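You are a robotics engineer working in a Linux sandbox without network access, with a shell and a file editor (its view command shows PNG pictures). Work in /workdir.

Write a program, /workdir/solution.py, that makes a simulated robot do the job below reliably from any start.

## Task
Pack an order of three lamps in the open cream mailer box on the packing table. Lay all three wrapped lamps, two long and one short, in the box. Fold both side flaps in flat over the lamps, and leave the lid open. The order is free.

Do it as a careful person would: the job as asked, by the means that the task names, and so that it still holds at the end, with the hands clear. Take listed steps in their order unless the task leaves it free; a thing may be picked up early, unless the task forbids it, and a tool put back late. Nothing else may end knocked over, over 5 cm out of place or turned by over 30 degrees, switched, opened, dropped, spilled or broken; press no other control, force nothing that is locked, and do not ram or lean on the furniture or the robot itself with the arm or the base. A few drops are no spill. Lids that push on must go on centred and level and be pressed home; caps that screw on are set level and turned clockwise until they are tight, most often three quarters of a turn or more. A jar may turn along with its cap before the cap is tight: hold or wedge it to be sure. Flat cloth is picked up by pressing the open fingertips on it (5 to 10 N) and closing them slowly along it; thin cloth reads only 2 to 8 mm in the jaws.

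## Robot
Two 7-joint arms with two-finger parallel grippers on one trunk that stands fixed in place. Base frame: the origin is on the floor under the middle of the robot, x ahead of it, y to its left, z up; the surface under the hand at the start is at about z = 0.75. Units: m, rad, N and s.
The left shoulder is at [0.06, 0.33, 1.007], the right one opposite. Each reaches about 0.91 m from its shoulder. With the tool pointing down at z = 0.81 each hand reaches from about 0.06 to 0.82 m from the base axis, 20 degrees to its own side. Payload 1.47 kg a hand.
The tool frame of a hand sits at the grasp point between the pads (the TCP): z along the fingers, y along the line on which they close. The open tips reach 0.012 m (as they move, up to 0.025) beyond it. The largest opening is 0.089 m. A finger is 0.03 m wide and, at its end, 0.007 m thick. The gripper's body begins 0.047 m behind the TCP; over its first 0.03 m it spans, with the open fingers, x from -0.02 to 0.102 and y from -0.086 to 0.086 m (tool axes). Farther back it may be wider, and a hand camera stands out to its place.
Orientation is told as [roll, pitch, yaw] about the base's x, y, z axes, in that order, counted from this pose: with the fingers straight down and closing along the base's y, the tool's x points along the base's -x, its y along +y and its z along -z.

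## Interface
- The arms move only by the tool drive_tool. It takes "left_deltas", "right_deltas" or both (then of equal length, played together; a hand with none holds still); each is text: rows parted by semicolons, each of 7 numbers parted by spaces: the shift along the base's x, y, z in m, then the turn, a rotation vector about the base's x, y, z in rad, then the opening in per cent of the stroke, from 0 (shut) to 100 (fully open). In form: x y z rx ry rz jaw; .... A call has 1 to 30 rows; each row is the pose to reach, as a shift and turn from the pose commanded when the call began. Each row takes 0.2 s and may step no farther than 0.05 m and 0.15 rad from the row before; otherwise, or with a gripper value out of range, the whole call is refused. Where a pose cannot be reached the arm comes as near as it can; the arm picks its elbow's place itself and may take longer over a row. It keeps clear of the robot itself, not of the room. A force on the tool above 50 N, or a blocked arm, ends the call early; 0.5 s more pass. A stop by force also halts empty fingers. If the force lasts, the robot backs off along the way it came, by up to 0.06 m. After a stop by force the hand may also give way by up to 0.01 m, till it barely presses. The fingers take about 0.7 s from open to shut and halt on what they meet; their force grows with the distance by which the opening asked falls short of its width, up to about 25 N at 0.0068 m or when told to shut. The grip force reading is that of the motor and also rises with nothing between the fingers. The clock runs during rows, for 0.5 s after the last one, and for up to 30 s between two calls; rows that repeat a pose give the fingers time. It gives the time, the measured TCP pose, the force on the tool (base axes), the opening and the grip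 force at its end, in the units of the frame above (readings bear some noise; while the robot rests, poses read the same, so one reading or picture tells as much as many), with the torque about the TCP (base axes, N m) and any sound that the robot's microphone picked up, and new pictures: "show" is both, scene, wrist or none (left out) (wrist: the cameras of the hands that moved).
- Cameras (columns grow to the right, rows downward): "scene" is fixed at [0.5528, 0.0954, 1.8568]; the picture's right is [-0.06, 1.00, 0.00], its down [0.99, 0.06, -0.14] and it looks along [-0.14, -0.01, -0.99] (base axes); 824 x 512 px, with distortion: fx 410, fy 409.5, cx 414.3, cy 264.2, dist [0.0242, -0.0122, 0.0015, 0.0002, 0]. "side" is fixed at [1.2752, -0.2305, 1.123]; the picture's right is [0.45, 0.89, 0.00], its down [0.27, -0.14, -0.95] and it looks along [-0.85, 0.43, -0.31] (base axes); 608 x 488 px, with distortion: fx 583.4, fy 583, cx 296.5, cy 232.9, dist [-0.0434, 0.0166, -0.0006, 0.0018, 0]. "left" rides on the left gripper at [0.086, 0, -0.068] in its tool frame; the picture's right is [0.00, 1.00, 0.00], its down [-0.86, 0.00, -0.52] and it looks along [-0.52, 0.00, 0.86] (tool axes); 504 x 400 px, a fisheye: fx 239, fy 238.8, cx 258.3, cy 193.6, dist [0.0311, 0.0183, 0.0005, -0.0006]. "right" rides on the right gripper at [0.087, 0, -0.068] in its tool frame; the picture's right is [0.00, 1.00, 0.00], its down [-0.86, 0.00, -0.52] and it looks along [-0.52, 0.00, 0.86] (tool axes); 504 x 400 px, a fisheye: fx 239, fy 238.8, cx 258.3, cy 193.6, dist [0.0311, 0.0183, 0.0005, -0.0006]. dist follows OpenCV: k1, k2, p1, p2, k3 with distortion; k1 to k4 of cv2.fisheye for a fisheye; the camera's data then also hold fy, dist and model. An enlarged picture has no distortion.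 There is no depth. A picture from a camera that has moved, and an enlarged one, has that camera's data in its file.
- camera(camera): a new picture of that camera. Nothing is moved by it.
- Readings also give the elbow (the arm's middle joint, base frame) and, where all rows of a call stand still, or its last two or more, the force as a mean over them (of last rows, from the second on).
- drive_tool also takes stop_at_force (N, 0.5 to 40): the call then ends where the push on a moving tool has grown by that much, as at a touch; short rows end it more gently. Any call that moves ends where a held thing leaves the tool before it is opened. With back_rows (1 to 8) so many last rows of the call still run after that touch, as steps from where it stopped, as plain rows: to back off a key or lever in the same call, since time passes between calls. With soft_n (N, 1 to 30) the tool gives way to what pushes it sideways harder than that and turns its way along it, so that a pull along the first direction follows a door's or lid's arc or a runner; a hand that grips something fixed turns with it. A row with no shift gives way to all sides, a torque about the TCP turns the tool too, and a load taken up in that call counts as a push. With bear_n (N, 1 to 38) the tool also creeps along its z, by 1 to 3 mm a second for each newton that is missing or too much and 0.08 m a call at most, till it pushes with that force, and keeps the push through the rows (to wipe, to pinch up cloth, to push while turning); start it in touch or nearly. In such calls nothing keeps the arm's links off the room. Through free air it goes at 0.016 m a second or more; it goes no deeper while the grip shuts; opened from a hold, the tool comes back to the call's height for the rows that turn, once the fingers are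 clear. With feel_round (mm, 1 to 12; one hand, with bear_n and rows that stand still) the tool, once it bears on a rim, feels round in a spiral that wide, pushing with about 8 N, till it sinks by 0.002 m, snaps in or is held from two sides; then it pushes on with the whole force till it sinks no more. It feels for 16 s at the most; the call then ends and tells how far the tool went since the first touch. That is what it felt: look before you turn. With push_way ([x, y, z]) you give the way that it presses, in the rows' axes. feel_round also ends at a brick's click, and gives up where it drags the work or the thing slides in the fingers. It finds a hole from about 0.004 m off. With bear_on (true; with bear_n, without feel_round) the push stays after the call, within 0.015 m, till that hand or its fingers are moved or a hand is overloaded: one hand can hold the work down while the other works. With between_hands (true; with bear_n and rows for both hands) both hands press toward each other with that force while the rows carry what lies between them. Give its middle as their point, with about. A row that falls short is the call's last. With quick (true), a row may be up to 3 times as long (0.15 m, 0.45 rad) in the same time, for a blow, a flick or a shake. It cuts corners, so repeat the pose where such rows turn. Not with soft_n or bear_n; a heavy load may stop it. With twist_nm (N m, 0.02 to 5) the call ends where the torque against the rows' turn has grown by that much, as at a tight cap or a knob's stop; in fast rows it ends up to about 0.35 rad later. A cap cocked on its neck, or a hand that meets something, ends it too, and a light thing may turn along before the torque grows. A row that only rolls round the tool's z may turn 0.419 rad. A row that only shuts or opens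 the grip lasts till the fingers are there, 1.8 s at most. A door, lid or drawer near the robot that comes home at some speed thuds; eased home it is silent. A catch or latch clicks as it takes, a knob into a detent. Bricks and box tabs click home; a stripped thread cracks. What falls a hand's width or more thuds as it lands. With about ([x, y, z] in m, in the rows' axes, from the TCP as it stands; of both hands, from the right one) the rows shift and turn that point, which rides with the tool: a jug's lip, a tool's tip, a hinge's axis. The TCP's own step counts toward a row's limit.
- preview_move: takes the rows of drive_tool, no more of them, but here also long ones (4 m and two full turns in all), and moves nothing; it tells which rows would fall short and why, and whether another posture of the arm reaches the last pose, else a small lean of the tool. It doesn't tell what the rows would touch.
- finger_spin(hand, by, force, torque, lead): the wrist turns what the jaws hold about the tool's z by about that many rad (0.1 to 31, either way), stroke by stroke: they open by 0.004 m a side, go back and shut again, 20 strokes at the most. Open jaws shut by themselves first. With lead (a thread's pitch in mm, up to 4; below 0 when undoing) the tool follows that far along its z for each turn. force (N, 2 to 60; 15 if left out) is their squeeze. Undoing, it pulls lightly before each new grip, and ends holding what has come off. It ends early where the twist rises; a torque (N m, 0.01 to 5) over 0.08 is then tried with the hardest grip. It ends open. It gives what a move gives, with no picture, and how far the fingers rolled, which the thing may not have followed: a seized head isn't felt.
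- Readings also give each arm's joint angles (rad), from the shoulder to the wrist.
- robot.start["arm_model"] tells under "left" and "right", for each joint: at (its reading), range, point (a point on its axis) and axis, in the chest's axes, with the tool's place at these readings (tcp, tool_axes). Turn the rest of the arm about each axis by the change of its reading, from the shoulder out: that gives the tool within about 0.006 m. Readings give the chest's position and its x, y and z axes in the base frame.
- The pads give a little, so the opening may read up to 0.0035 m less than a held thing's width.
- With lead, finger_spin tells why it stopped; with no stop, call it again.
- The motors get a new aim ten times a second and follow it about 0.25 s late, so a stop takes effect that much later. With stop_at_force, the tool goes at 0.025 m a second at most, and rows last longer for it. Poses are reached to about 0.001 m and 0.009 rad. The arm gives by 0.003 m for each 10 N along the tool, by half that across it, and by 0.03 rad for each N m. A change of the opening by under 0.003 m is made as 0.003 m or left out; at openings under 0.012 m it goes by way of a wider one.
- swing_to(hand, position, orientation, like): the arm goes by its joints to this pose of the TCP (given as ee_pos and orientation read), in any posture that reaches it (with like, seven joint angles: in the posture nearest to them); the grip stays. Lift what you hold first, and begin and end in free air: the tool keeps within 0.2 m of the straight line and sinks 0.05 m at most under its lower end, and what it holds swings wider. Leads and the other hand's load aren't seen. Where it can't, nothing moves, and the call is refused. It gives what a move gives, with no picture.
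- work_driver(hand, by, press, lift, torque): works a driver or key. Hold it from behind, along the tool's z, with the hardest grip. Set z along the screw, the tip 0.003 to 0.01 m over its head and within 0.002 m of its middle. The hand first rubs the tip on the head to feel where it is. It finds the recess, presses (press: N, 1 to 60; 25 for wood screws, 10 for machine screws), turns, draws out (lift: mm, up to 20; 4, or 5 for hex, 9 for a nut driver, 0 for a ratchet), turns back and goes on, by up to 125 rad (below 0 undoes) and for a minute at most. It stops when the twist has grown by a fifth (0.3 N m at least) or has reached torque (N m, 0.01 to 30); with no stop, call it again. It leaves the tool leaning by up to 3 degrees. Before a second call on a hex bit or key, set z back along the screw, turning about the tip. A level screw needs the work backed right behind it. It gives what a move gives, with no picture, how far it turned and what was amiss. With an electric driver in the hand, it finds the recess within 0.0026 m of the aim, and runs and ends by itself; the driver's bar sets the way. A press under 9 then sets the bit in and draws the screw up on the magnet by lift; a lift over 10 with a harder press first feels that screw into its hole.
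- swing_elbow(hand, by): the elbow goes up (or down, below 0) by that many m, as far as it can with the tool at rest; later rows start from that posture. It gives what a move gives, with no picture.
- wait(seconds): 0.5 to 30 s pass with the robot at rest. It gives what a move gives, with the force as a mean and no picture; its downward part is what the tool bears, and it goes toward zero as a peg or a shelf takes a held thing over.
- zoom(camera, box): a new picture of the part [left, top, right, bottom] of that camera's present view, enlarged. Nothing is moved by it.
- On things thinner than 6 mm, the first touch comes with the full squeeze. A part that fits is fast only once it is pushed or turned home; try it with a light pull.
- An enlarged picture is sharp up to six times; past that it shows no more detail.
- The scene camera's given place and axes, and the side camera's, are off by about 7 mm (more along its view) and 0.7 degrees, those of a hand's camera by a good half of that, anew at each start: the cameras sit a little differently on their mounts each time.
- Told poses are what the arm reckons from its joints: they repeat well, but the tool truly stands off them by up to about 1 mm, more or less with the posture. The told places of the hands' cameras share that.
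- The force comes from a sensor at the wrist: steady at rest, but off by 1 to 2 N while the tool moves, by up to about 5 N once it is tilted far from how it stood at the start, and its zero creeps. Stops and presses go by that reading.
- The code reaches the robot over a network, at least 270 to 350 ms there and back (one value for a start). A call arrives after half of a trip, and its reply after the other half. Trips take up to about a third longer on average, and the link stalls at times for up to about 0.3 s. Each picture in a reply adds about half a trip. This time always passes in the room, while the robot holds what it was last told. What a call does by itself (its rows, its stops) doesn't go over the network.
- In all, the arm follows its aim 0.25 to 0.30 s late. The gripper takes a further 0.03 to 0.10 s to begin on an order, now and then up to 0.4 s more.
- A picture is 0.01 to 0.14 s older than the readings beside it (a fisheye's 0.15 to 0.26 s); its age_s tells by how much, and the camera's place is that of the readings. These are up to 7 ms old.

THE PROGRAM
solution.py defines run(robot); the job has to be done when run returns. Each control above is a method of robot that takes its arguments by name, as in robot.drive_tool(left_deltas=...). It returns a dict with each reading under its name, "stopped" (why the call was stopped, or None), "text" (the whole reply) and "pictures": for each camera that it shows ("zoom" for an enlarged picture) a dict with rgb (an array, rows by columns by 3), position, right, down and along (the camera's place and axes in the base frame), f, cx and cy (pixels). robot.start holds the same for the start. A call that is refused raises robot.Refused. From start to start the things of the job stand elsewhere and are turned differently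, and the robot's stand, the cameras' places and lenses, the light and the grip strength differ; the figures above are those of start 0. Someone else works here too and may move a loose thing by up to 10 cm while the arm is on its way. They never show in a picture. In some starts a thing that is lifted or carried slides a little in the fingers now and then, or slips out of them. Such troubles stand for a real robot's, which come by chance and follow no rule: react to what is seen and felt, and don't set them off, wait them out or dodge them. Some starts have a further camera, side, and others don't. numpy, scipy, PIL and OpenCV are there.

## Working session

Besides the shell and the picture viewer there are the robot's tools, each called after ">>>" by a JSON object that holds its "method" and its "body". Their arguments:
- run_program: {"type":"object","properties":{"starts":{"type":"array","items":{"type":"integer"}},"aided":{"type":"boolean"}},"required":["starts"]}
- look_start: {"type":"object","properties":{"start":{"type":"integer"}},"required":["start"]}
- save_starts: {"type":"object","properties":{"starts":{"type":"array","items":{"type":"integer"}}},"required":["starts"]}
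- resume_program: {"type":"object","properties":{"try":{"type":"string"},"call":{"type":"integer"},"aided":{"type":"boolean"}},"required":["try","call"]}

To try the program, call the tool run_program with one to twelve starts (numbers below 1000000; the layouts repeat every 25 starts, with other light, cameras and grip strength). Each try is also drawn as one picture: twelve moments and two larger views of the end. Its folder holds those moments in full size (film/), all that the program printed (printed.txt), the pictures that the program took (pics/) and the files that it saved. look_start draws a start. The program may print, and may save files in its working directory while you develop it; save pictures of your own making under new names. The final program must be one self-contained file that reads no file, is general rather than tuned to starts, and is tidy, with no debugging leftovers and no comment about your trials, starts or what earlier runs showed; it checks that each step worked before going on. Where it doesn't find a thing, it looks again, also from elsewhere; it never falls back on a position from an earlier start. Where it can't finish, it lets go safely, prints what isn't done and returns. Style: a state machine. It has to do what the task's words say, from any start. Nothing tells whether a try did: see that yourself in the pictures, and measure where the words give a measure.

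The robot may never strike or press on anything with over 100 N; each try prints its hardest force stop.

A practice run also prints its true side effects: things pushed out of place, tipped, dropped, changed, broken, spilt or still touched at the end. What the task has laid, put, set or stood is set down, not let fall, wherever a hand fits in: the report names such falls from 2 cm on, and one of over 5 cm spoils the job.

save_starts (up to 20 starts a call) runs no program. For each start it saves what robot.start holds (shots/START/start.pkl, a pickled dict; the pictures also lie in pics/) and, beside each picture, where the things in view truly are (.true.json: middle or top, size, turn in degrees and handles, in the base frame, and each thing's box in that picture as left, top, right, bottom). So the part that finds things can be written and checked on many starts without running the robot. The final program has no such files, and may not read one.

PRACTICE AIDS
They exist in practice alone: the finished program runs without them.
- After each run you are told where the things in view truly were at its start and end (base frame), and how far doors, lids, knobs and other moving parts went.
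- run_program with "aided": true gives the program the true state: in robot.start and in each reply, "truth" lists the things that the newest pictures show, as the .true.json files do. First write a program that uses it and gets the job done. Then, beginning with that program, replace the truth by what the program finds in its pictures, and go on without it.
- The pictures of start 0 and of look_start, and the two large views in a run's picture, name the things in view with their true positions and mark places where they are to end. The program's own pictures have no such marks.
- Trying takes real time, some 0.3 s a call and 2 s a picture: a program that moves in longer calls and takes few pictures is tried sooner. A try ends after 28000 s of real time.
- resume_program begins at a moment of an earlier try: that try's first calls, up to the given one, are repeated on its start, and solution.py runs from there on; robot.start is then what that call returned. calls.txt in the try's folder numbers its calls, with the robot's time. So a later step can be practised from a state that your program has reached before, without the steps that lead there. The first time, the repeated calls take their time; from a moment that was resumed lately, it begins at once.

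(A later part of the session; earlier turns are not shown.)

```bash
cd /workdir && cat dev/src/p4_vision.py
```

```text
# --------------------------------------------------------------------------- seeing

# Hues are log(blue / red), counted from that of the box's cream inside.
WOOD_HUE, PALE_FROM, LAMP_FROM, LAMP_HUE, BLUE_FROM = -0.59, -0.19, 0.055, 0.12, 0.45
MOUNT_SPREAD = np.array([0.004] * 3 + [0.007] * 3 + [0.7])
# How freely a fit may shift a lamp along, and turn it about, its own axes.
LYING = np.array([0.02, 0.02, 1e-5, 1e-5, 1e-5, 0.2])
ANYHOW = np.array([0.02, 0.02, 0.02, 1e-5, 0.2, 0.2])
IN_JAWS = np.array([0.02, 0.001, 0.004, 1e-5, 0.05, 0.02])
BIN_HEIGHT, CLUTTER_HEIGHT = 0.135, 0.05


class Camera:
    """A hand camera and what has been learnt about it: its colour cast and how it is mounted."""

    def __init__(self, picture):
        self.focal = np.array([picture["f"], picture["fy"]])
        self.middle = np.array([picture["cx"], picture["cy"]])
        self.lens = np.polynomial.Polynomial([0, 1, *itertools.chain(*((0, k) for k in picture["dist"]))])
        self.mount = np.zeros(7)        # shift, turn, and how many pixels pale areas bloom
        self.cream = None
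        rows, columns = picture["rgb"].shape[:2]
        plane = (np.dstack(np.meshgrid(np.arange(columns), np.arange(rows))) - self.middle) / self.focal
        angles = np.linspace(0, 1.5, 600)
        angle = np.interp(norm(plane), self.lens(angles), angles)
        self.rays = np.dstack([unit(plane) * np.sin(angle)[..., None], np.cos(angle)])
        self.lit = angle < 1.05

    def pixels(self, local):
        angle = np.minimum(np.arctan2(norm(local[..., :2]), local[..., 2]), 1.5)
        return self.middle + self.focal * unit(local[..., :2]) * self.lens(angle)[..., None]


def square(size):
    return np.ones((size, size), np.uint8)


class View:
    """One picture from a hand camera, as a map of hues."""

    def __init__(self, camera, picture, tool, opening):
        self.camera = camera
        self.told_eye = np.array(picture["position"])
        self.told_axes = np.c_[picture["right"], picture["down"], picture["along"]]
        red, green, blue = cv2.split(np.log(cv2.GaussianBlur(np.float32(picture["rgb"]), (0, 0), 0.9) + 1))
        self.raw_hue = blue - red
        self.green = green - red - 0.34 * self.raw_hue      # the same for all shades of the wood
        self.clear = np.float32(camera.lit)
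        doubt = 0.002 if camera.mount.any() else 0.007
        palm = [Block.spanning((-0.023, 0.023), (y, y + 0.0265), (-0.12, -0.047))
                for y in np.arange(-2, 2) * 0.0265]
        for block in finger_blocks(opening) + palm:
            self.cover(block.grown(doubt).placed(*tool).corners())
        if camera.cream is None:
            hues, seen = self.sample(self.raw_hue, Chart(0.01, (0.30, 0.85), (-0.42, 0.42)).points)
            camera.cream = np.percentile(hues[seen], 20) - WOOD_HUE

    @property
    def eye(self):
        return self.told_eye + self.told_axes @ self.camera.mount[:3]

    @property
    def axes(self):
        return self.told_axes @ rotation(self.camera.mount[3:6])

    @property
    def hue(self):
        return np.float32(self.raw_hue - self.camera.cream)

    @property
    def pale(self):
        """From 0 to 1: how surely each pixel is cream or wrap, and neither wood, kraft nor blue."""
        return np.clip(0.5 + np.minimum(self.hue - PALE_FROM, BLUE_FROM - self.hue) / 0.3, 0, 1)

    @cached_property
    def wrapped(self):
        """From 0 to 1: how surely each pixel is wrap.  Edges lie halfway to the background's hue."""
        hue = self.hue
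        core = cv2.morphologyEx(np.uint8((hue > LAMP_FROM) & (hue < 0.3)), cv2.MORPH_OPEN, square(3))
        background = np.minimum(cv2.erode(hue, square(7)), 0)
        share = np.clip((hue - background) / (LAMP_HUE - background), 0, 1)
        return np.float32(share * cv2.dilate(core, square(7)) * (hue < BLUE_FROM))

    def project(self, points):
        return self.camera.pixels((points - self.eye) @ self.axes)

    def cover(self, points):
        """Leave out the part of the picture that a thing spanning these points hides."""
        self.clear = cv2.fillConvexPoly(self.clear.copy(), cv2.convexHull(np.int32(self.project(points).round())), 0)

    def keep_to(self, table):
        """Leave out the floor and the robot, which are as pale as the things on the table."""
        rays = self.camera.rays @ self.axes.T
        spots = self.eye + rays * (TABLE - self.eye[2]) / np.minimum(rays[..., 2:], -0.01)
        self.clear = self.clear * np.all((spots > table.centre - table.half)[..., :2], axis=-1)

    def cover_lamp(self, lamp):
        points, normals = replace(lamp, traced=None).silhouette(self.eye)
        self.cover(points + 0.005 * normals)

    def sample(self, image, points):
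        """The image at a two-dimensional array of points, and which of them are in clear view."""
        pixels = np.float32(self.project(points))
        if not pixels.size:
            return np.zeros(points.shape[:2]), np.zeros(points.shape[:2], bool)
        return (cv2.remap(np.float32(image), pixels, None, cv2.INTER_LINEAR),
                cv2.remap(self.clear, pixels, None, cv2.INTER_LINEAR) > 0.99)

    def edges(self, image, points, strides, count):
        """Where the image falls through 0.5 within `count` strides of each point (NaN: nowhere)."""
        steps = np.arange(-count - 2, count + 3)
        level, clear = self.sample(image, points[:, None] + steps[:, None] * strides[:, None])
        inner, outer = level[:, 1:-2], level[:, 2:-1]
        falls = ((level[:, :-3] > 0.5) & (inner > 0.5) & (outer <= 0.5) & (level[:, 3:] <= 0.5)
                 & clear[:, :-3] & clear[:, 3:])
        places = np.where(falls, steps[1:-2] + (inner - 0.5) / np.maximum(inner - outer, 1e-6), np.inf)
        nearest = places[np.arange(len(points)), np.abs(places).argmin(axis=1)]
        return np.where(np.isfinite(nearest), nearest, np.nan)

    def expect(self, box):
        """For every third pixel: whether the box's cream should show there."""
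        rays = self.camera.rays[::3, ::3]
        faces = box.trace(self.eye, rays.reshape(-1, 3) @ self.axes.T)[0].reshape(rays.shape[:2])
        return (faces == CREAM) & (self.clear[::3, ::3] > 0)

    def shows(self, box):
        return self.expect(box).sum() > 500


class Chart:
    """A grid over the table, on which views are laid together as seen from above."""

    def __init__(self, cell, x_range=(0.08, 1.22), y_range=(-0.68, 0.72)):
        self.cell = cell
        x, y = np.meshgrid(np.arange(*x_range, cell), np.arange(*y_range, cell), indexing="ij")
        self.points = np.dstack([x, y, np.full_like(x, TABLE)])

    def window(self, reach):
        """Offsets from the middle cell of a square kernel."""
        steps = np.arange(-int(reach / self.cell), int(reach / self.cell) + 1) * self.cell
        return np.dstack(np.meshgrid(steps, steps, [0.0], indexing="ij"))

    def vote(self, views, test, height, box=None):
        """From -1 to 1: how the views that see each cell answer `test`; 0 where none sees it."""
        points, total, voters = self.points + height * UP, 0, 0
        for view in views:
            answer, seen = view.sample(test(view), points)
            if box:
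                seen[seen] = ~box.hides(view.eye, points[seen])
            total, voters = total + (2 * answer - 1) * seen, voters + seen
        return total / np.maximum(voters, 1)

    def under(self, blocks, margin):
        covered = np.zeros(self.points.shape[:2], np.uint8)
        for block in blocks:
            cells = (block.grown(margin).corners() - self.points[0, 0])[:, 1::-1] / self.cell
            cv2.fillConvexPoly(covered, cv2.convexHull(np.int32(cells.round())), 1)
        return covered > 0

    def blocks(self, mask, height):
        """A block of that height round each sizeable patch of the mask, the largest first."""
        count, labels, stats, _ = cv2.connectedComponentsWithStats(np.uint8(mask))
        found = []
        for label in sorted(range(1, count), key=lambda i: -stats[i, cv2.CC_STAT_AREA]):
            if stats[label, cv2.CC_STAT_AREA] * self.cell ** 2 > 0.003:
                middle, size, angle = cv2.minAreaRect(np.float32(self.points[labels == label][:, :2]))
                found.append(Block(np.array([*middle, TABLE + height / 2]), about(2, angle * DEG),
                                   np.array([*np.add(size, self.cell), height]) / 2))
        return found


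def correlate(image, kernel):
    return cv2.filter2D(np.float32(image), -1, np.float32(kernel), borderType=cv2.BORDER_CONSTANT)


def robust_step(slopes, errors, outlier, so_far, spread):
    """One Gauss-Newton step that discounts large errors and keeps the total change within `spread`."""
    slopes, errors = np.concatenate(slopes), np.concatenate(errors)
    slopes, errors = slopes[np.isfinite(errors)], errors[np.isfinite(errors)]
    step = np.zeros(len(spread))
    for _ in range(6):
        weights = 0.3 / (1 + ((errors - slopes @ step) / outlier) ** 2)
        step = np.linalg.solve(slopes.T @ (weights[:, None] * slopes) + np.diag(spread ** -2.0),
                               slopes.T @ (weights * errors) - so_far / spread ** 2)
    return step


def cream_outline(view, box):
    """Which points of the box's outline border its cream in this view, and a pixel's outward stride."""
    points, directions = box.outline()
    sight = points - view.eye
    pixel = unit(np.cross(directions, sight)) * norm(sight)[:, None] / view.camera.focal[0]
    cream = [box.trace(view.eye, sight + shift * pixel)[0] == CREAM for shift in (-3, -0.1, 0.1, 3)]
    index = np.flatnonzero((cream[0] == cream[1]) & (cream[1] != cream[2]) & (cream[2] == cream[3]))
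    return index, np.where(cream[1], 1, -1)[index, None] * pixel[index]


def fit_box(views, box, searches=(12, 6, 3, 3), hinges=0.01, calibrate=False):
    """Fit the box to its outline in the views; with `calibrate`, the cameras' mounts as well."""
    cameras = list(dict.fromkeys(view.camera for view in views)) if calibrate else []
    spread = np.concatenate([[0.02, 0.02, 0.15, hinges, hinges, hinges / 2]] + [MOUNT_SPREAD] * len(cameras))
    changed, small = np.zeros(6), 1e-5
    for search in searches:
        points = box.outline()[0]
        motions = np.array([box.adjusted(step).outline()[0] - points for step in small * np.eye(6)]) / small
        slopes, errors = [], []
        for view in views:
            index, strides = cream_outline(view, box)
            gauge = strides / dot(strides, strides)[:, None]
            mounting = np.c_[-gauge @ view.axes, np.cross(gauge, points[index] - view.eye) @ view.axes,
                             np.ones(len(index))]
            slopes.append(np.hstack([dot(motions[:, index], gauge).T,
                                     *(mounting * (camera is view.camera) for camera in cameras)]))
            errors.append(view.edges(view.pale, points[index], strides, search) - view.camera.mount[6])
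        so_far = np.concatenate([changed] + [camera.mount for camera in cameras])
        step = robust_step(slopes, errors, 0.2 * search, so_far, spread)
        box, changed = box.adjusted(step[:6]), changed + step[:6]
        for camera, change in zip(cameras, step[6:].reshape(-1, 7)):
            camera.mount = camera.mount + change
    return box


def box_overlap(views, box):
    """How many pixels in and round the box are pale in both the views and the model, and in either."""
    both = either = 0
    for view in views:
        expected, pale = view.expect(box), view.pale[::3, ::3] > 0.5
        near = (view.clear[::3, ::3] > 0) & (cv2.dilate(np.uint8(expected), square(9)) > 0)
        both += np.sum(pale & expected)
        either += np.sum(near & (expected | (pale & (view.hue[::3, ::3] < LAMP_FROM))))
    return both, max(either, 200)


def box_match(views, box):
    return np.divide(*box_overlap(views, box))


def find_box(views, like):
    """Search the whole table, and the place of `like`, for a box with its flaps and lid."""
    chart = Chart(0.01)
    votes = chart.vote(views, lambda view: (view.hue > PALE_FROM) & (view.hue < 0.3), RIM)
    window, high = chart.window(0.32), (TABLE + 10) * UP
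    rays = (window + (TABLE + RIM) * UP - high).reshape(-1, 3)
    peaks = []
    for yaw in np.arange(0, 360, 7.5) * DEG:
        shape = np.uint8(replace(like, x=0.0, y=0.0, yaw=yaw).trace(high, rays)[0] == CREAM)
        shape = shape.reshape(window.shape[:2])
        score = correlate(votes, 1.7 * shape - 0.7 * cv2.dilate(shape, square(7)))
        x, y, _ = chart.points.reshape(-1, 3)[score.argmax()]
        peaks.append((score.max(), replace(like, x=x, y=y, yaw=yaw)))
    guesses = []
    for _, box in sorted(peaks, key=lambda peak: -peak[0]):
        if len(guesses) < 4 and all(abs(wrap(box.yaw - other.yaw)) > 20 * DEG for other in guesses):
            guesses.append(box)
    fits = [fit_box(views, box, (24, 16, 10, 6, 3)) for box in guesses] + [fit_box(views, like)]
    return max(fits, key=lambda box: np.dot(box_overlap(views, box), [1, -0.7]))


def read_flaps(views, box):
    """The box with its flaps at whatever angles suit the views best."""
    for side in SIDES:
        angles = [box.flap(side), *np.arange(0, 181, 20) * DEG]
        box = max((box.with_flap(side, angle) for angle in angles), key=partial(box_match, views))
    return box


def learn_cream(views, box):
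    """Set each camera's hue scale by the box's inside."""
    for camera in {view.camera for view in views}:
        hues = np.concatenate([view.raw_hue[::3, ::3][view.expect(box)] for view in views if view.camera is camera])
        if len(hues) > 300:
            camera.cream = np.percentile(hues, 60)


def lamp_edges(view, lamp, box, search):
    """The lamp's outline as far as it is in view: points, normals, and how far out its edge shows."""
    points, normals = lamp.silhouette(view.eye)
    beside = points + 0.003 * normals
    blue, seen = view.sample(view.hue > BLUE_FROM, beside[None])
    shown = seen[0] & (blue[0] < 0.1) & ~box.hides(view.eye, beside) & ~box.hides(view.eye, points)
    points, normals = points[shown], normals[shown]
    return points, normals, 0.001 * view.edges(view.wrapped, points, 0.001 * normals, int(search / 0.001))


def trace_lamp(view, lamp, box):
    """The lamp with its own lumpy outline, by which a small slide in the jaws shows."""
    points, normals = lamp.silhouette(view.eye)
    lumps = 0.001 * np.nan_to_num(view.edges(view.wrapped, points, 0.001 * normals, 8))
    lumps[box.hides(view.eye, points + 0.003 * normals)] = 0
    return replace(lamp, traced=((points + lumps[:, None] * normals - lamp.centre) @ lamp.axes, normals @ lamp.axes))


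def in_good_view(view, lamp, box):
    shown = len(lamp_edges(view, lamp, box, 0.001)[0]) / len(lamp.silhouette(view.eye)[0])
    return shown > 0.5 and unit(view.eye - lamp.centre)[2] > 0.75


def fit_lamp(views, lamp, box, spread=LYING, searches=(0.024, 0.012, 0.006, 0.006)):
    changed, noise = np.zeros(6), 0.0015
    for search in searches:
        slopes, errors = [], []
        for view in views:
            points, normals, misses = lamp_edges(view, lamp, box, search)
            slopes.append(np.c_[normals @ lamp.axes, np.cross(points - lamp.centre, normals) @ lamp.axes] / noise)
            errors.append(misses / noise)
        step = robust_step(slopes, errors, 0.5 * search / noise, changed, spread)
        lamp, changed = lamp.adjusted(step), changed + step
    return lamp


def lamp_match(views, lamp, box):
    """Up to 1: how much of the lamp's outline shows where it should."""
    score = total = 0
    for view in views:
        points, normals, misses = lamp_edges(view, lamp, box, 0.008)
        endwise = np.abs(normals @ lamp.axes[:, 0])             # the ends tell the kinds apart
        beyond = np.prod(view.sample(view.wrapped, (points + 0.01 * normals)[None]), axis=0)[0]
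        score += np.nansum((1 + 2 * endwise) * np.exp(-(misses / 0.0045) ** 2)) - 3 * beyond @ endwise ** 4
        total += np.sum(1 + 2 * endwise)
    return score / max(total, 60)


def follow_held(view, lamp, box, others):
    """A lamp in the jaws, moved only if its outline plainly shows that it has slid."""
    view = copy.copy(view)
    for other in others:
        view.cover_lamp(other)
    matches = {lamp: lamp_match([view], lamp, box) + 0.07}
    for along in (0, 0.02, -0.02):
        slid = fit_lamp([view], replace(lamp, centre=lamp.centre + along * lamp.axes[:, 0]), box, IN_JAWS)
        matches[slid] = lamp_match([view], slid, box) - 3 * abs(along)
    return max(matches, key=matches.get)


def lamp_gone(views, lamp, box, least=0.7):
    """Whether the views plainly show something else where the lamp should be."""
    points, answers = lamp.spine(15, 0.85) + np.outer([0, -0.01, 0.01], lamp.axes[:, 1])[:, None], []
    for view in views:
        wrapped, seen = view.sample(np.maximum(view.wrapped, view.hue > 0.3), points)
        answers.extend(wrapped.max(axis=0)[seen[0] & ~box.hides(view.eye, points[0])] > 0.5)
    return len(answers) >= 8 and np.mean(answers) < least


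def laid_flat(lamp, box):
    resting = TABLE + LAMP_HEIGHT / 2 + FLOOR * box.surrounds(lamp.centre)
    return Lamp(lamp.kind, at_height(lamp.centre, resting), about(2, lamp.yaw))


def settle(views, lamp, box):
    """Fit a lamp as lying flat on the table or in the box, unless it shows to rest higher up on the box."""
    lamp = fit_lamp(views, lamp, box, LYING, (0.03, 0.02))
    free = fit_lamp(views, lamp, box, ANYHOW, (0.016, 0.010, 0.006))
    raised = free.spine()[:, 2].max() > laid_flat(free, box).centre[2] + 0.016
    if raised and box.bears(free):
        return free
    return fit_lamp(views, laid_flat(lamp if raised else free, box), box, LYING, (0.016, 0.010, 0.006))


def lamp_spots(views, box, chart, allowed, height):
    """The likeliest places and headings for lamps whose axes lie at that height."""
    votes = chart.vote(views, lambda view: view.wrapped, height, box)
    yaws, scores = np.arange(0, 180, 7.5) * DEG, []
    for yaw in yaws:
        along, across, _ = np.abs(chart.window(0.09) @ about(2, yaw)).transpose(2, 0, 1)
        body, flanks = (along < 0.07) & (across < 0.016), (along < 0.07) & (abs(across - 0.04) < 0.008)
        scores.append(correlate(votes, body / body.sum()) - correlate(votes > 0, 0.5 * flanks / flanks.sum()))
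    best, which = np.max(scores, axis=0) * allowed, np.argmax(scores, axis=0)
    spots = []
    while len(spots) < 5 and best.max() > 0.25:
        cell = np.unravel_index(best.argmax(), best.shape)
        spots.append((chart.points[cell] + height * UP, about(2, yaws[which[cell]])))
        best[chart.under([Block(*spots[-1], np.array([0.11, 0.028, 0.01]))], 0)] = 0
    return spots


def find_lamps(views, kinds, box, table, fixtures):
    """Search the table and the box for the lamps of these kinds; returns those that were found."""
    chart = Chart(0.005)
    allowed = chart.under([table], 0) & ~chart.under(fixtures, 0)
    options, found = {kind: [(0.0, None)] for kind in kinds}, []
    for height in (LAMP_HEIGHT / 2, 1.5 * LAMP_HEIGHT):
        if len(found) == len(kinds):
            break
        for spot, kind in itertools.product(lamp_spots(views, box, chart, allowed, height), kinds):
            lamp = settle(views, Lamp(kind, *spot), box)
            raised = lamp.centre[2] > TABLE + LAMP_HEIGHT / 2 + 2 * FLOOR
            remote = max(0.0, norm(lamp.centre[:2] - [0.45, 0]) - 0.5)      # far off, a white label looks much alike
            match = lamp_match(views, lamp, box) - 0.15 * raised - 1.5 * remote
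            if match > (0.25 if box.surrounds(lamp.centre) else 0.45) and not lamp_gone(views, lamp, box):
                options[kind].append((match, lamp))
        for choice in sorted(itertools.product(*options.values()), key=lambda c: -sum(match for match, _ in c)):
            found = [lamp for _, lamp in choice if lamp]
            if all(norm(a.spine(9, 0.7)[:, None] - b.spine(9, 0.7)).min() > 0.025
                   for a, b in itertools.combinations(found, 2)):
                break
    return found


def find_table(views):
    """The table top, by its near and right edges; the others lie out of reach."""
    def is_wood(view):
        brown = (view.hue < PALE_FROM) & (view.clear > 0)
        return brown & (view.green < np.percentile(view.green[brown], 30) + 0.05)       # cardboard is greener

    def edge(votes):
        return np.cumsum(votes).argmin() + 1

    chart = Chart(0.01)
    wood = chart.vote(views, is_wood, 0.0)
    near = edge(wood[:50, 35:-30].sum(axis=1))
    right = edge(wood[near:near + 25, :70].sum(axis=0))
    return Block.spanning(*np.transpose([chart.points[near, right], chart.points[-1, -1]]))


def find_bin(views):
    chart = Chart(0.005)
    blue = chart.vote(views, lambda view: view.hue > 0.2, BIN_HEIGHT - 0.005) > 0.6
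    strong = chart.vote(views, lambda view: view.hue > BLUE_FROM + 0.2, BIN_HEIGHT - 0.005) > 0
    return chart.blocks(cv2.morphologyEx(np.uint8(blue & strong), cv2.MORPH_CLOSE, square(25)), BIN_HEIGHT)[:1]


def find_clutter(views, box, table, known):
    """Blocks round whatever else stands on the table."""
    chart = Chart(0.01)
    other = chart.vote(views, lambda view: view.hue > PALE_FROM, 0.01, box) > 0.9
    other &= chart.under([replace(table, half=table.half - [0.06, 0.03, 0])], 0) & ~chart.under(known, 0.04)
    return chart.blocks(cv2.morphologyEx(np.uint8(other), cv2.MORPH_OPEN, square(5)), CLUTTER_HEIGHT)
```

```bash
cd /workdir && cat dev/src/p6_job.py
```

```text
# --------------------------------------------------------------------------- the job

class State(Enum):
    START = auto()
    SURVEY = auto()         # look the whole table over
    CHOOSE = auto()         # decide on the next step from what is known
    SLIDE = auto()          # bring the box within reach or off a lamp, or put it back
    PICK = auto()
    LAY = auto()            # the held lamp into the box
    STAGE = auto()          # the held lamp onto the table, for a better grasp
    NUDGE = auto()          # a lamp in the box to the wall, to make room
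    SHOVE = auto()          # a hemmed-in lamp to where the fingers fit round it
    FOLD = auto()
    RECOVER = auto()
    GIVE_UP = auto()
    DONE = auto()


class Packer:
    """The state machine.  Each state is the method of its name, which returns the next state."""

    MOST_STEPS, MOST_SETBACKS = 160, 14

    def __init__(self, robot):
        self.robot = robot
        self.arms = [Arm(robot, name) for name in ("left", "right")]
        self.cameras = {arm: Camera(robot.start["pictures"][arm.name]) for arm in self.arms}
        self.table = self.scene = None
        self.home = None                                # where the box would stand if the hands had not moved it
        self.kind = self.side = self.station = None     # what the chosen step is about
        self.stroke = None                              # the one that is under way
        self.laid = {}                                  # the lamps set down in the box, and their nudges since
        self.trouble, self.setbacks = None, Counter()
        self.surveys, self.lid_searched = 0, False
        self.fresh = False                              # nothing was touched since the last survey
        self.box_pushed = False                         # a hand may have shifted the box since it was last seen

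    def run(self):
        state = State.START
        for _ in range(self.MOST_STEPS):
            self.stroke = None
            try:
                state = getattr(self, state.name.lower())()
            except (Setback, self.robot.Refused) as trouble:
                print(f"{state.name.lower()}: {trouble}")
                if self.stroke:
                    self.stroke.arm.failed.append(self.stroke)
                self.trouble = trouble
                self.setbacks[state] += 1
                state = State.RECOVER if sum(self.setbacks.values()) < self.MOST_SETBACKS else State.GIVE_UP
            if state is State.DONE:
                return
        self.give_up()

    # ---- states

    def start(self):
        for arm in sorted(self.arms, key=lambda arm: arm.side * arm.point[1]):
            arm.park()
        return State.SURVEY

    def survey(self):
        aside = (0, 25 * DEG, -25 * DEG)[self.surveys % 3]      # each survey looks from elsewhere
        self.surveys += 1
        views = []
        for arm in self.arms:
            for point, axes in (([0.40, arm.side * 0.28, 1.10], tool_axes(aside, 18 * DEG)),
                                ([0.56, arm.side * 0.18, 1.10], tool_axes(aside - arm.side * 80 * DEG, 25 * DEG))):
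                self.go(arm, np.array(point), axes)
                views.append(self.snap(arm))
        if not self.table:
            self.table = find_table(views)
            for view in views:
                view.keep_to(self.table)
        box = find_box(views, self.scene.box if self.scene else Box(0.0, 0.0, 0.0))
        if box_match(views, box) < 0.6:
            raise Setback("the box is not to be seen")
        for arm, spin in itertools.product(reversed(self.arms), (-80 * DEG, 80 * DEG)):
            pose = viewpoint(arm, box.to_world([0, 0.05, RIM]), arm.side * spin + aside, abs(aside))
            if pose:
                with suppress(self.robot.Refused):
                    self.go(arm, *pose)
                    views.append(self.snap(arm))
        box = self.read_box(views, find_box(views, box))
        self.see_box(box)
        self.scene = self.read_scene(views, box)
        repeated, self.fresh = self.fresh, True
        for kind in self.missing():
            if not repeated or self.lid_searched and not (self.holder() or self.scene.loose()):
                raise Setback(f"the {kind.name} is not to be seen")
        return State.CHOOSE

    def choose(self):
        arm = self.holder()
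        if arm:
            regrasp = self.trouble and self.setbacks[State.LAY] > 1
            return State.STAGE if regrasp or not plan_lay(self.scene, arm, arm.load) else State.LAY
        if self.missing() and not self.fresh:
            return State.SURVEY
        self.trouble = self.station = None
        for lamp in self.scene.packed():        # one that has fallen in is taken up and laid properly
            if lamp.kind not in self.laid and self.setbacks[State.PICK] < 3 and plan_direct(self.scene, self.arms, lamp):
                self.kind = lamp.kind
                return State.PICK
        if self.scene.loose():
            return self.choose_packing()
        return self.choose_search() if self.missing() else self.choose_closing()

    def choose_search(self):
        """The one place that no picture shows is under the lid, so the box is moved off it."""
        self.lid_searched, box = True, self.scene.box
        hidden = laid_flat(Lamp(self.missing()[0], box.lid_sheets()[0].centre, box.axes), box)
        self.station, _ = plan_station(self.scene.with_lamp(hidden), self.arms)
        return State.SURVEY if self.station is box else State.SLIDE

    def choose_packing(self):
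        scene = self.scene
        self.station, in_the_way = plan_station(scene, self.arms)
        if self.station is not scene.box and not in_the_way:
            return State.SLIDE
        self.station = self.station if in_the_way else None
        amiss = [lamp for lamp in scene.loose() if scene.box.bears(lamp)]
        for lamp, side in self.off_the_walls():
            if not amiss and self.laid.get(lamp.kind, 0) < 2 and plan_nudge(scene, self.arms, lamp, side):
                self.kind, self.side = lamp.kind, side
                return State.NUDGE
            amiss.append(lamp)
        fitting = (lamp for lamp in scene.loose() if has_room(scene, self.arms, lamp.kind))
        for candidates in (amiss, in_the_way, fitting):
            costs = {lamp.kind: stroke.cost + KINDS.index(lamp.kind)
                     for lamp in candidates if (stroke := self.plan_pick(lamp))}
            if costs:
                self.kind = min(costs, key=costs.get)
                return State.PICK
        for lamp in amiss or scene.loose():
            if not plan_any_grasp(scene, self.arms, lamp) and plan_shove(scene, self.arms, lamp):
                self.kind = lamp.kind
                return State.SHOVE
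        raise Setback("no lamp can be grasped")

    def choose_closing(self):
        box = self.scene.box
        standing = [side for side in SIDES if box.flap(side) > FLAT]
        if self.out_of_place():
            self.station = self.home
            pinch, handle = self.plan_slide()
            if pinch:
                standing.remove(handle)
                if not standing:
                    return State.SLIDE
        if standing:
            self.side = min(standing, key=lambda side: box.flap_sheet(side).centre[0])
            return State.FOLD
        if not self.fresh:
            return State.SURVEY
        for arm in self.arms:
            arm.park()
        return self.report()

    def slide(self):
        pinch = self.approach(lambda: self.plan_slide()[0])
        arm, box = pinch.arm, self.scene.box
        arm.creep(pinch.way)
        arm.set_jaw(0.0)
        point, axes = box.to_own(arm.point), box.axes.T @ arm.axes
        shift = self.station.shift_from(box)
        stages = [box.adjusted(share * shift) for share in np.linspace(0, 1, 25)]
        try:
            if not arm.drive([(stage.to_world(point), stage.axes @ axes) for stage in stages], stop_at_force=12):
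                raise Setback("the box does not slide")
        finally:
            turned = arm.axes @ axes.T
            x, y, _ = arm.point - turned @ point
            self.scene = self.scene.with_box(replace(box, x=x, y=y, yaw=np.arctan2(turned[1, 0], turned[0, 0])))
            arm.set_jaw(pinch.opening)
            arm.line(arm.point + turned @ box.axes.T @ (pinch.way[0] - pinch.way[1]), step=0.015)
        self.withdraw(arm)
        return State.CHOOSE

    def pick(self):
        grasp = self.approach(lambda: self.plan_pick(self.lamp(self.kind)))
        arm = grasp.arm
        arm.creep(grasp.way)
        self.look(arm)
        held = self.lamp(self.kind).seen_from(arm.point, arm.axes)
        if abs(held.centre[0]) > 0.04 or abs(held.centre[1]) > 0.012:
            raise Setback(f"the {self.kind.name} is not between the fingers")
        if not arm.grip(self.kind.width):
            raise Setback(f"the {self.kind.name} was not gripped")
        lamp = self.squared_in_jaws(held).placed(*arm.measured())
        arm.load = trace_lamp(self.snap(arm), lamp, self.scene.box).seen_from(*arm.measured())
        self.scene = self.scene.without(self.kind)
        self.laid.pop(self.kind, None)
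        self.withdraw(arm)
        return State.STAGE if self.station else State.CHOOSE

    def lay(self):
        arm = self.holder()
        kind = arm.load.kind
        self.set_down(self.approach(lambda: plan_lay(self.scene, arm, arm.load)))
        self.laid[kind] = 0
        self.withdraw(arm)
        if self.lamp(kind) not in self.scene.packed():
            raise Setback(f"the {kind.name} does not lie well in the box")
        return State.CHOOSE

    def stage(self):
        arm = self.holder()
        stroke = self.approach(lambda: plan_stage(self.scene, self.arms, arm, self.station or self.scene.box))
        self.set_down(stroke, doubt=0.025, force=6.0)       # the table levels a lamp that has tipped in the jaws
        self.withdraw(arm)
        return State.CHOOSE

    def nudge(self):
        stroke = self.approach(lambda: plan_nudge(self.scene, self.arms, self.lamp(self.kind), self.side))
        arm, box, lamp = stroke.arm, self.scene.box, self.lamp(self.kind)
        arm.push(*stroke.way)
        x, _, z = box.to_own(lamp.centre)
        at_wall = box.to_world([x, self.side * (INNER_Y - lamp.half[1]), z])
        self.scene = self.scene.with_lamp(Lamp(self.kind, at_wall, box.axes))
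        self.laid[self.kind] = self.laid.get(self.kind, 0) + 1
        self.withdraw(arm)
        return State.CHOOSE

    def shove(self):
        stroke = self.approach(lambda: plan_shove(self.scene, self.arms, self.lamp(self.kind)))
        stroke.arm.push(*stroke.way)
        stroke.arm.rise()
        return State.SURVEY

    def fold(self):
        stroke = self.approach(lambda: plan_fold(self.scene, self.arms, self.side))
        arm = stroke.arm
        arm.creep(stroke.way[0])
        arm.creep(stroke.way[1:-1], force=6.0)
        arm.touch_down(stroke.way[-1])
        self.scene = replace(self.scene, box=self.scene.box.with_flap(self.side, 0.0))
        self.withdraw(arm)
        return State.CHOOSE

    def recover(self):
        for arm in self.arms:
            if arm.load and not (arm.holding() or arm.grip(arm.jaw - 0.008)):
                print(f"The {arm.load.kind.name} has slipped out of the {arm.name} hand.")
                arm.load = None
            if not arm.load and 0 < arm.jaw < KINDS[0].width:       # let go of a lamp that is only half gripped
                arm.set_jaw(max(arm.width, LAMP_HEIGHT) + LET_GO)
            arm.rise()
        self.station = None
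        return State.CHOOSE if isinstance(self.trouble, Rethink) else State.SURVEY

    def give_up(self):
        for step in (self.recover, self.put_load_down, self.put_box_back, *(arm.park for arm in self.arms)):
            with suppress(Setback, self.robot.Refused):
                step()
        return self.report()

    def put_load_down(self):
        arm = self.holder()
        if arm:
            with suppress(Setback, self.robot.Refused):
                stroke = plan_stage(self.scene, [], arm, self.scene.box)
                if stroke:
                    self.go(arm, at_height(stroke.way[0], TRAVEL), stroke.axes)
            arm.feel(at_height(arm.point, TABLE + 0.02), step=0.003)
            arm.load = None
            arm.set_jaw(arm.width + 2 * LET_GO)

    def put_box_back(self):
        if self.scene and self.out_of_place():
            self.station = self.home
            self.slide()

    def report(self):
        packed = [lamp.kind for lamp in self.scene.packed()] if self.scene else []
        undone = [f"the {kind.name} is not in the box" for kind in KINDS if kind not in packed]
        if not self.scene or max(self.scene.box.flaps) > FLAT:
            undone.append("the side flaps are not both folded in")
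        if self.scene and self.out_of_place(0.04):
            undone.append("the box is not back in its place")
        if undone or not self.fresh:
            print("Not done: " + ("; ".join(undone) or "the last check") + ".")
        else:
            print("All three lamps lie in the box, both side flaps are folded in, and the lid is open.")
        return State.DONE

    # ---- decisions

    def holder(self):
        return next((arm for arm in self.arms if arm.load), None)

    def missing(self):
        known = [*self.scene.lamps, *(arm.load.kind for arm in self.arms if arm.load)]
        return [kind for kind in KINDS if kind not in known]

    def out_of_place(self, allowed=0.022):
        return self.scene.box.distance_to(self.home) > allowed

    def off_the_walls(self):
        """The packed lamps that have to make room, each with the side that it is to go to."""
        box, packed = self.scene.box, self.scene.packed()
        sides = (-1, 1)
        if len(packed) == 1:            # the nearer wall, or else the one away from the robot
            sides = (1 if box.to_own(packed[0].centre)[1] + 0.02 * box.axes[0, 1] > 0 else -1,)
        return [(lamp, side) for lamp, side in zip(packed, sides)
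                if side * box.to_own(lamp.centre)[1] + lamp.half[1] < INNER_Y - 0.009]

    def plan_pick(self, lamp):
        """A grasp that leads straight to the box, unless a much safer one is to be had."""
        anyhow = plan_any_grasp(self.scene, self.arms, lamp)
        return cheapest([plan_direct(self.scene, self.arms, lamp), anyhow and replace(anyhow, cost=anyhow.cost + 7)])

    def plan_slide(self):
        """The best pinch for sliding the box to its station, and the flap that it takes."""
        pinches = {plan_pinch(self.scene, self.arms, self.station, side): side for side in SIDES}
        return cheapest(pinches), pinches[cheapest(pinches)]

    @staticmethod
    def squared_in_jaws(held):
        """The closing jaws centre a lamp and turn it along their pads."""
        normal = np.sign(held.axes[1, 1]) * np.eye(3)[1]
        return Lamp(held.kind, held.centre * [1, 0, 1], rotation(np.cross(held.axes[:, 1], normal)) @ held.axes)

    # ---- moves

    def go(self, arm, point, axes):
        for other in self.arms:
            if other is not arm:
                other.park()
        arm.travel(point, axes)

    def approach(self, plan):
        """Come down over a stroke's first point by stages, looking and planning anew at each."""
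        self.fresh, stroke, tried = False, plan(), None
        if not stroke:
            raise Setback("there is no safe way to do this")
        for _ in range(9):
            arm, steps = stroke.arm, stroke.arm.way_up(stroke.way[0])
            if not arm.load:
                arm.jaw = stroke.opening
            aligned = norm(turn_between(arm.axes, stroke.axes)) < 13 * DEG
            if aligned and norm(steps[arm.GATE] - arm.point) < 0.02:
                arm.line(steps[arm.GATE], stroke.axes)
                self.stroke = stroke
                self.box_pushed |= len(stroke.way) > 1
                return stroke
            if tried:
                tried.arm.failed.append(tried)
            if aligned and norm(steps[arm.HOVER] - arm.point) < 0.04:
                arm.line(steps[[arm.HOVER, arm.GATE]], stroke.axes, step=0.02)
                tried = stroke
            else:
                self.go(arm, steps[arm.HOVER], stroke.axes)
                tried = None
            self.look(arm)
            stroke = plan()
            if not stroke:
                raise Rethink("from close by, there is no safe way to do this")
        raise Setback("the plan keeps changing")

    def set_down(self, stroke, **touch):
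        arm = stroke.arm
        arm.touch_down(stroke.way[0], **touch)
        lamp, arm.load = arm.load.placed(arm.point, arm.axes), None
        arm.set_jaw(max(stroke.opening, arm.width + LET_GO))
        self.scene = self.scene.with_lamp(laid_flat(lamp, self.scene.box))

    def withdraw(self, arm):
        arm.rise()
        self.look(arm)

    # ---- looking

    def snap(self, arm):
        """A view from that hand.  A lamp in its jaws is measured, and then left out of the view."""
        picture = self.robot.camera(camera=arm.name)["pictures"][arm.name]
        view = View(self.cameras[arm], picture, arm.measured(), arm.width)
        if self.table:
            view.keep_to(self.table)
        if arm.load:
            if not arm.holding():
                raise Setback(f"the {arm.name} hand is empty")
            lamp = follow_held(view, arm.load.placed(*arm.measured()), self.scene.box, self.scene.lamps.values())
            arm.load = lamp.seen_from(*arm.measured())
            view.cover_lamp(lamp)
        return view

    def look(self, arm):
        """Bring up to date what this hand has close before it, and search for what has gone from its place."""
        view, box = self.snap(arm), self.scene.box
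        if view.shows(box) and norm(view.eye - box.origin) < 0.45:
            box = fit_box([view], box, (24, 12, 6, 3), hinges=0.03)
            if box_match([view], box) < 0.78 or box.distance_to(self.scene.box) > 0.022:
                raise Setback("the box is not as it was")
            self.see_box(box)
        packed = self.scene.packed()
        for kind, expected in self.scene.lamps.items():
            if in_good_view(view, expected, box):
                lamp = fit_lamp([view], expected, box)
                self.scene = self.scene.with_lamp(lamp)
                if lamp_gone([view], lamp, box) or expected in packed and lamp not in self.scene.packed():
                    print(f"The {kind.name} is not where it was.")
                    self.scene = self.scene.without(kind)

    def see_box(self, box):
        """Take note of where the box is.  If someone else has moved it, that is its place now."""
        if not self.scene:
            self.scene, self.home = Scene(box, {}, self.table, []), box
        if not self.box_pushed and box.distance_to(self.scene.box) > 0.022:
            self.home = self.home.adjusted(box.shift_from(self.scene.box))
        self.scene, self.box_pushed = self.scene.with_box(box), False

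    def lamp(self, kind):
        if kind not in self.scene.lamps:
            raise Setback(f"the {kind.name} has to be found again")
        return self.scene.lamps[kind]

    def read_box(self, views, box):
        box = fit_box(views, read_flaps(views, box), hinges=0.1)
        if any(view.shows(box) and box_match([view], box) < 0.7 for view in views):
            raise Setback("the pictures of the box do not agree")
        if not self.scene:
            learn_cream(views, box)
        return fit_box(views, box, (12, 8, 5, 3, 3), hinges=0.03, calibrate=not self.scene)

    def read_scene(self, views, box):
        scene = Scene(box, {}, self.table, find_bin(views))
        if min(box.flaps) < 45 * DEG:       # under a folded flap, the packed lamps show only in part
            scene = replace(scene, lamps={lamp.kind: lamp for lamp in self.scene.packed()
                                          if not lamp_gone(views, lamp, box, least=0.3)})
        known = [*scene.lamps, *(arm.load.kind for arm in self.arms if arm.load)]
        for lamp in find_lamps(views, [kind for kind in KINDS if kind not in known], box, scene.table, scene.fixtures):
            scene = scene.with_lamp(lamp)
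        clutter = find_clutter(views, box, scene.table, scene.obstacles() + box.sheets())
        return replace(scene, fixtures=scene.fixtures + clutter)


def run(robot):
    Packer(robot).run()
```

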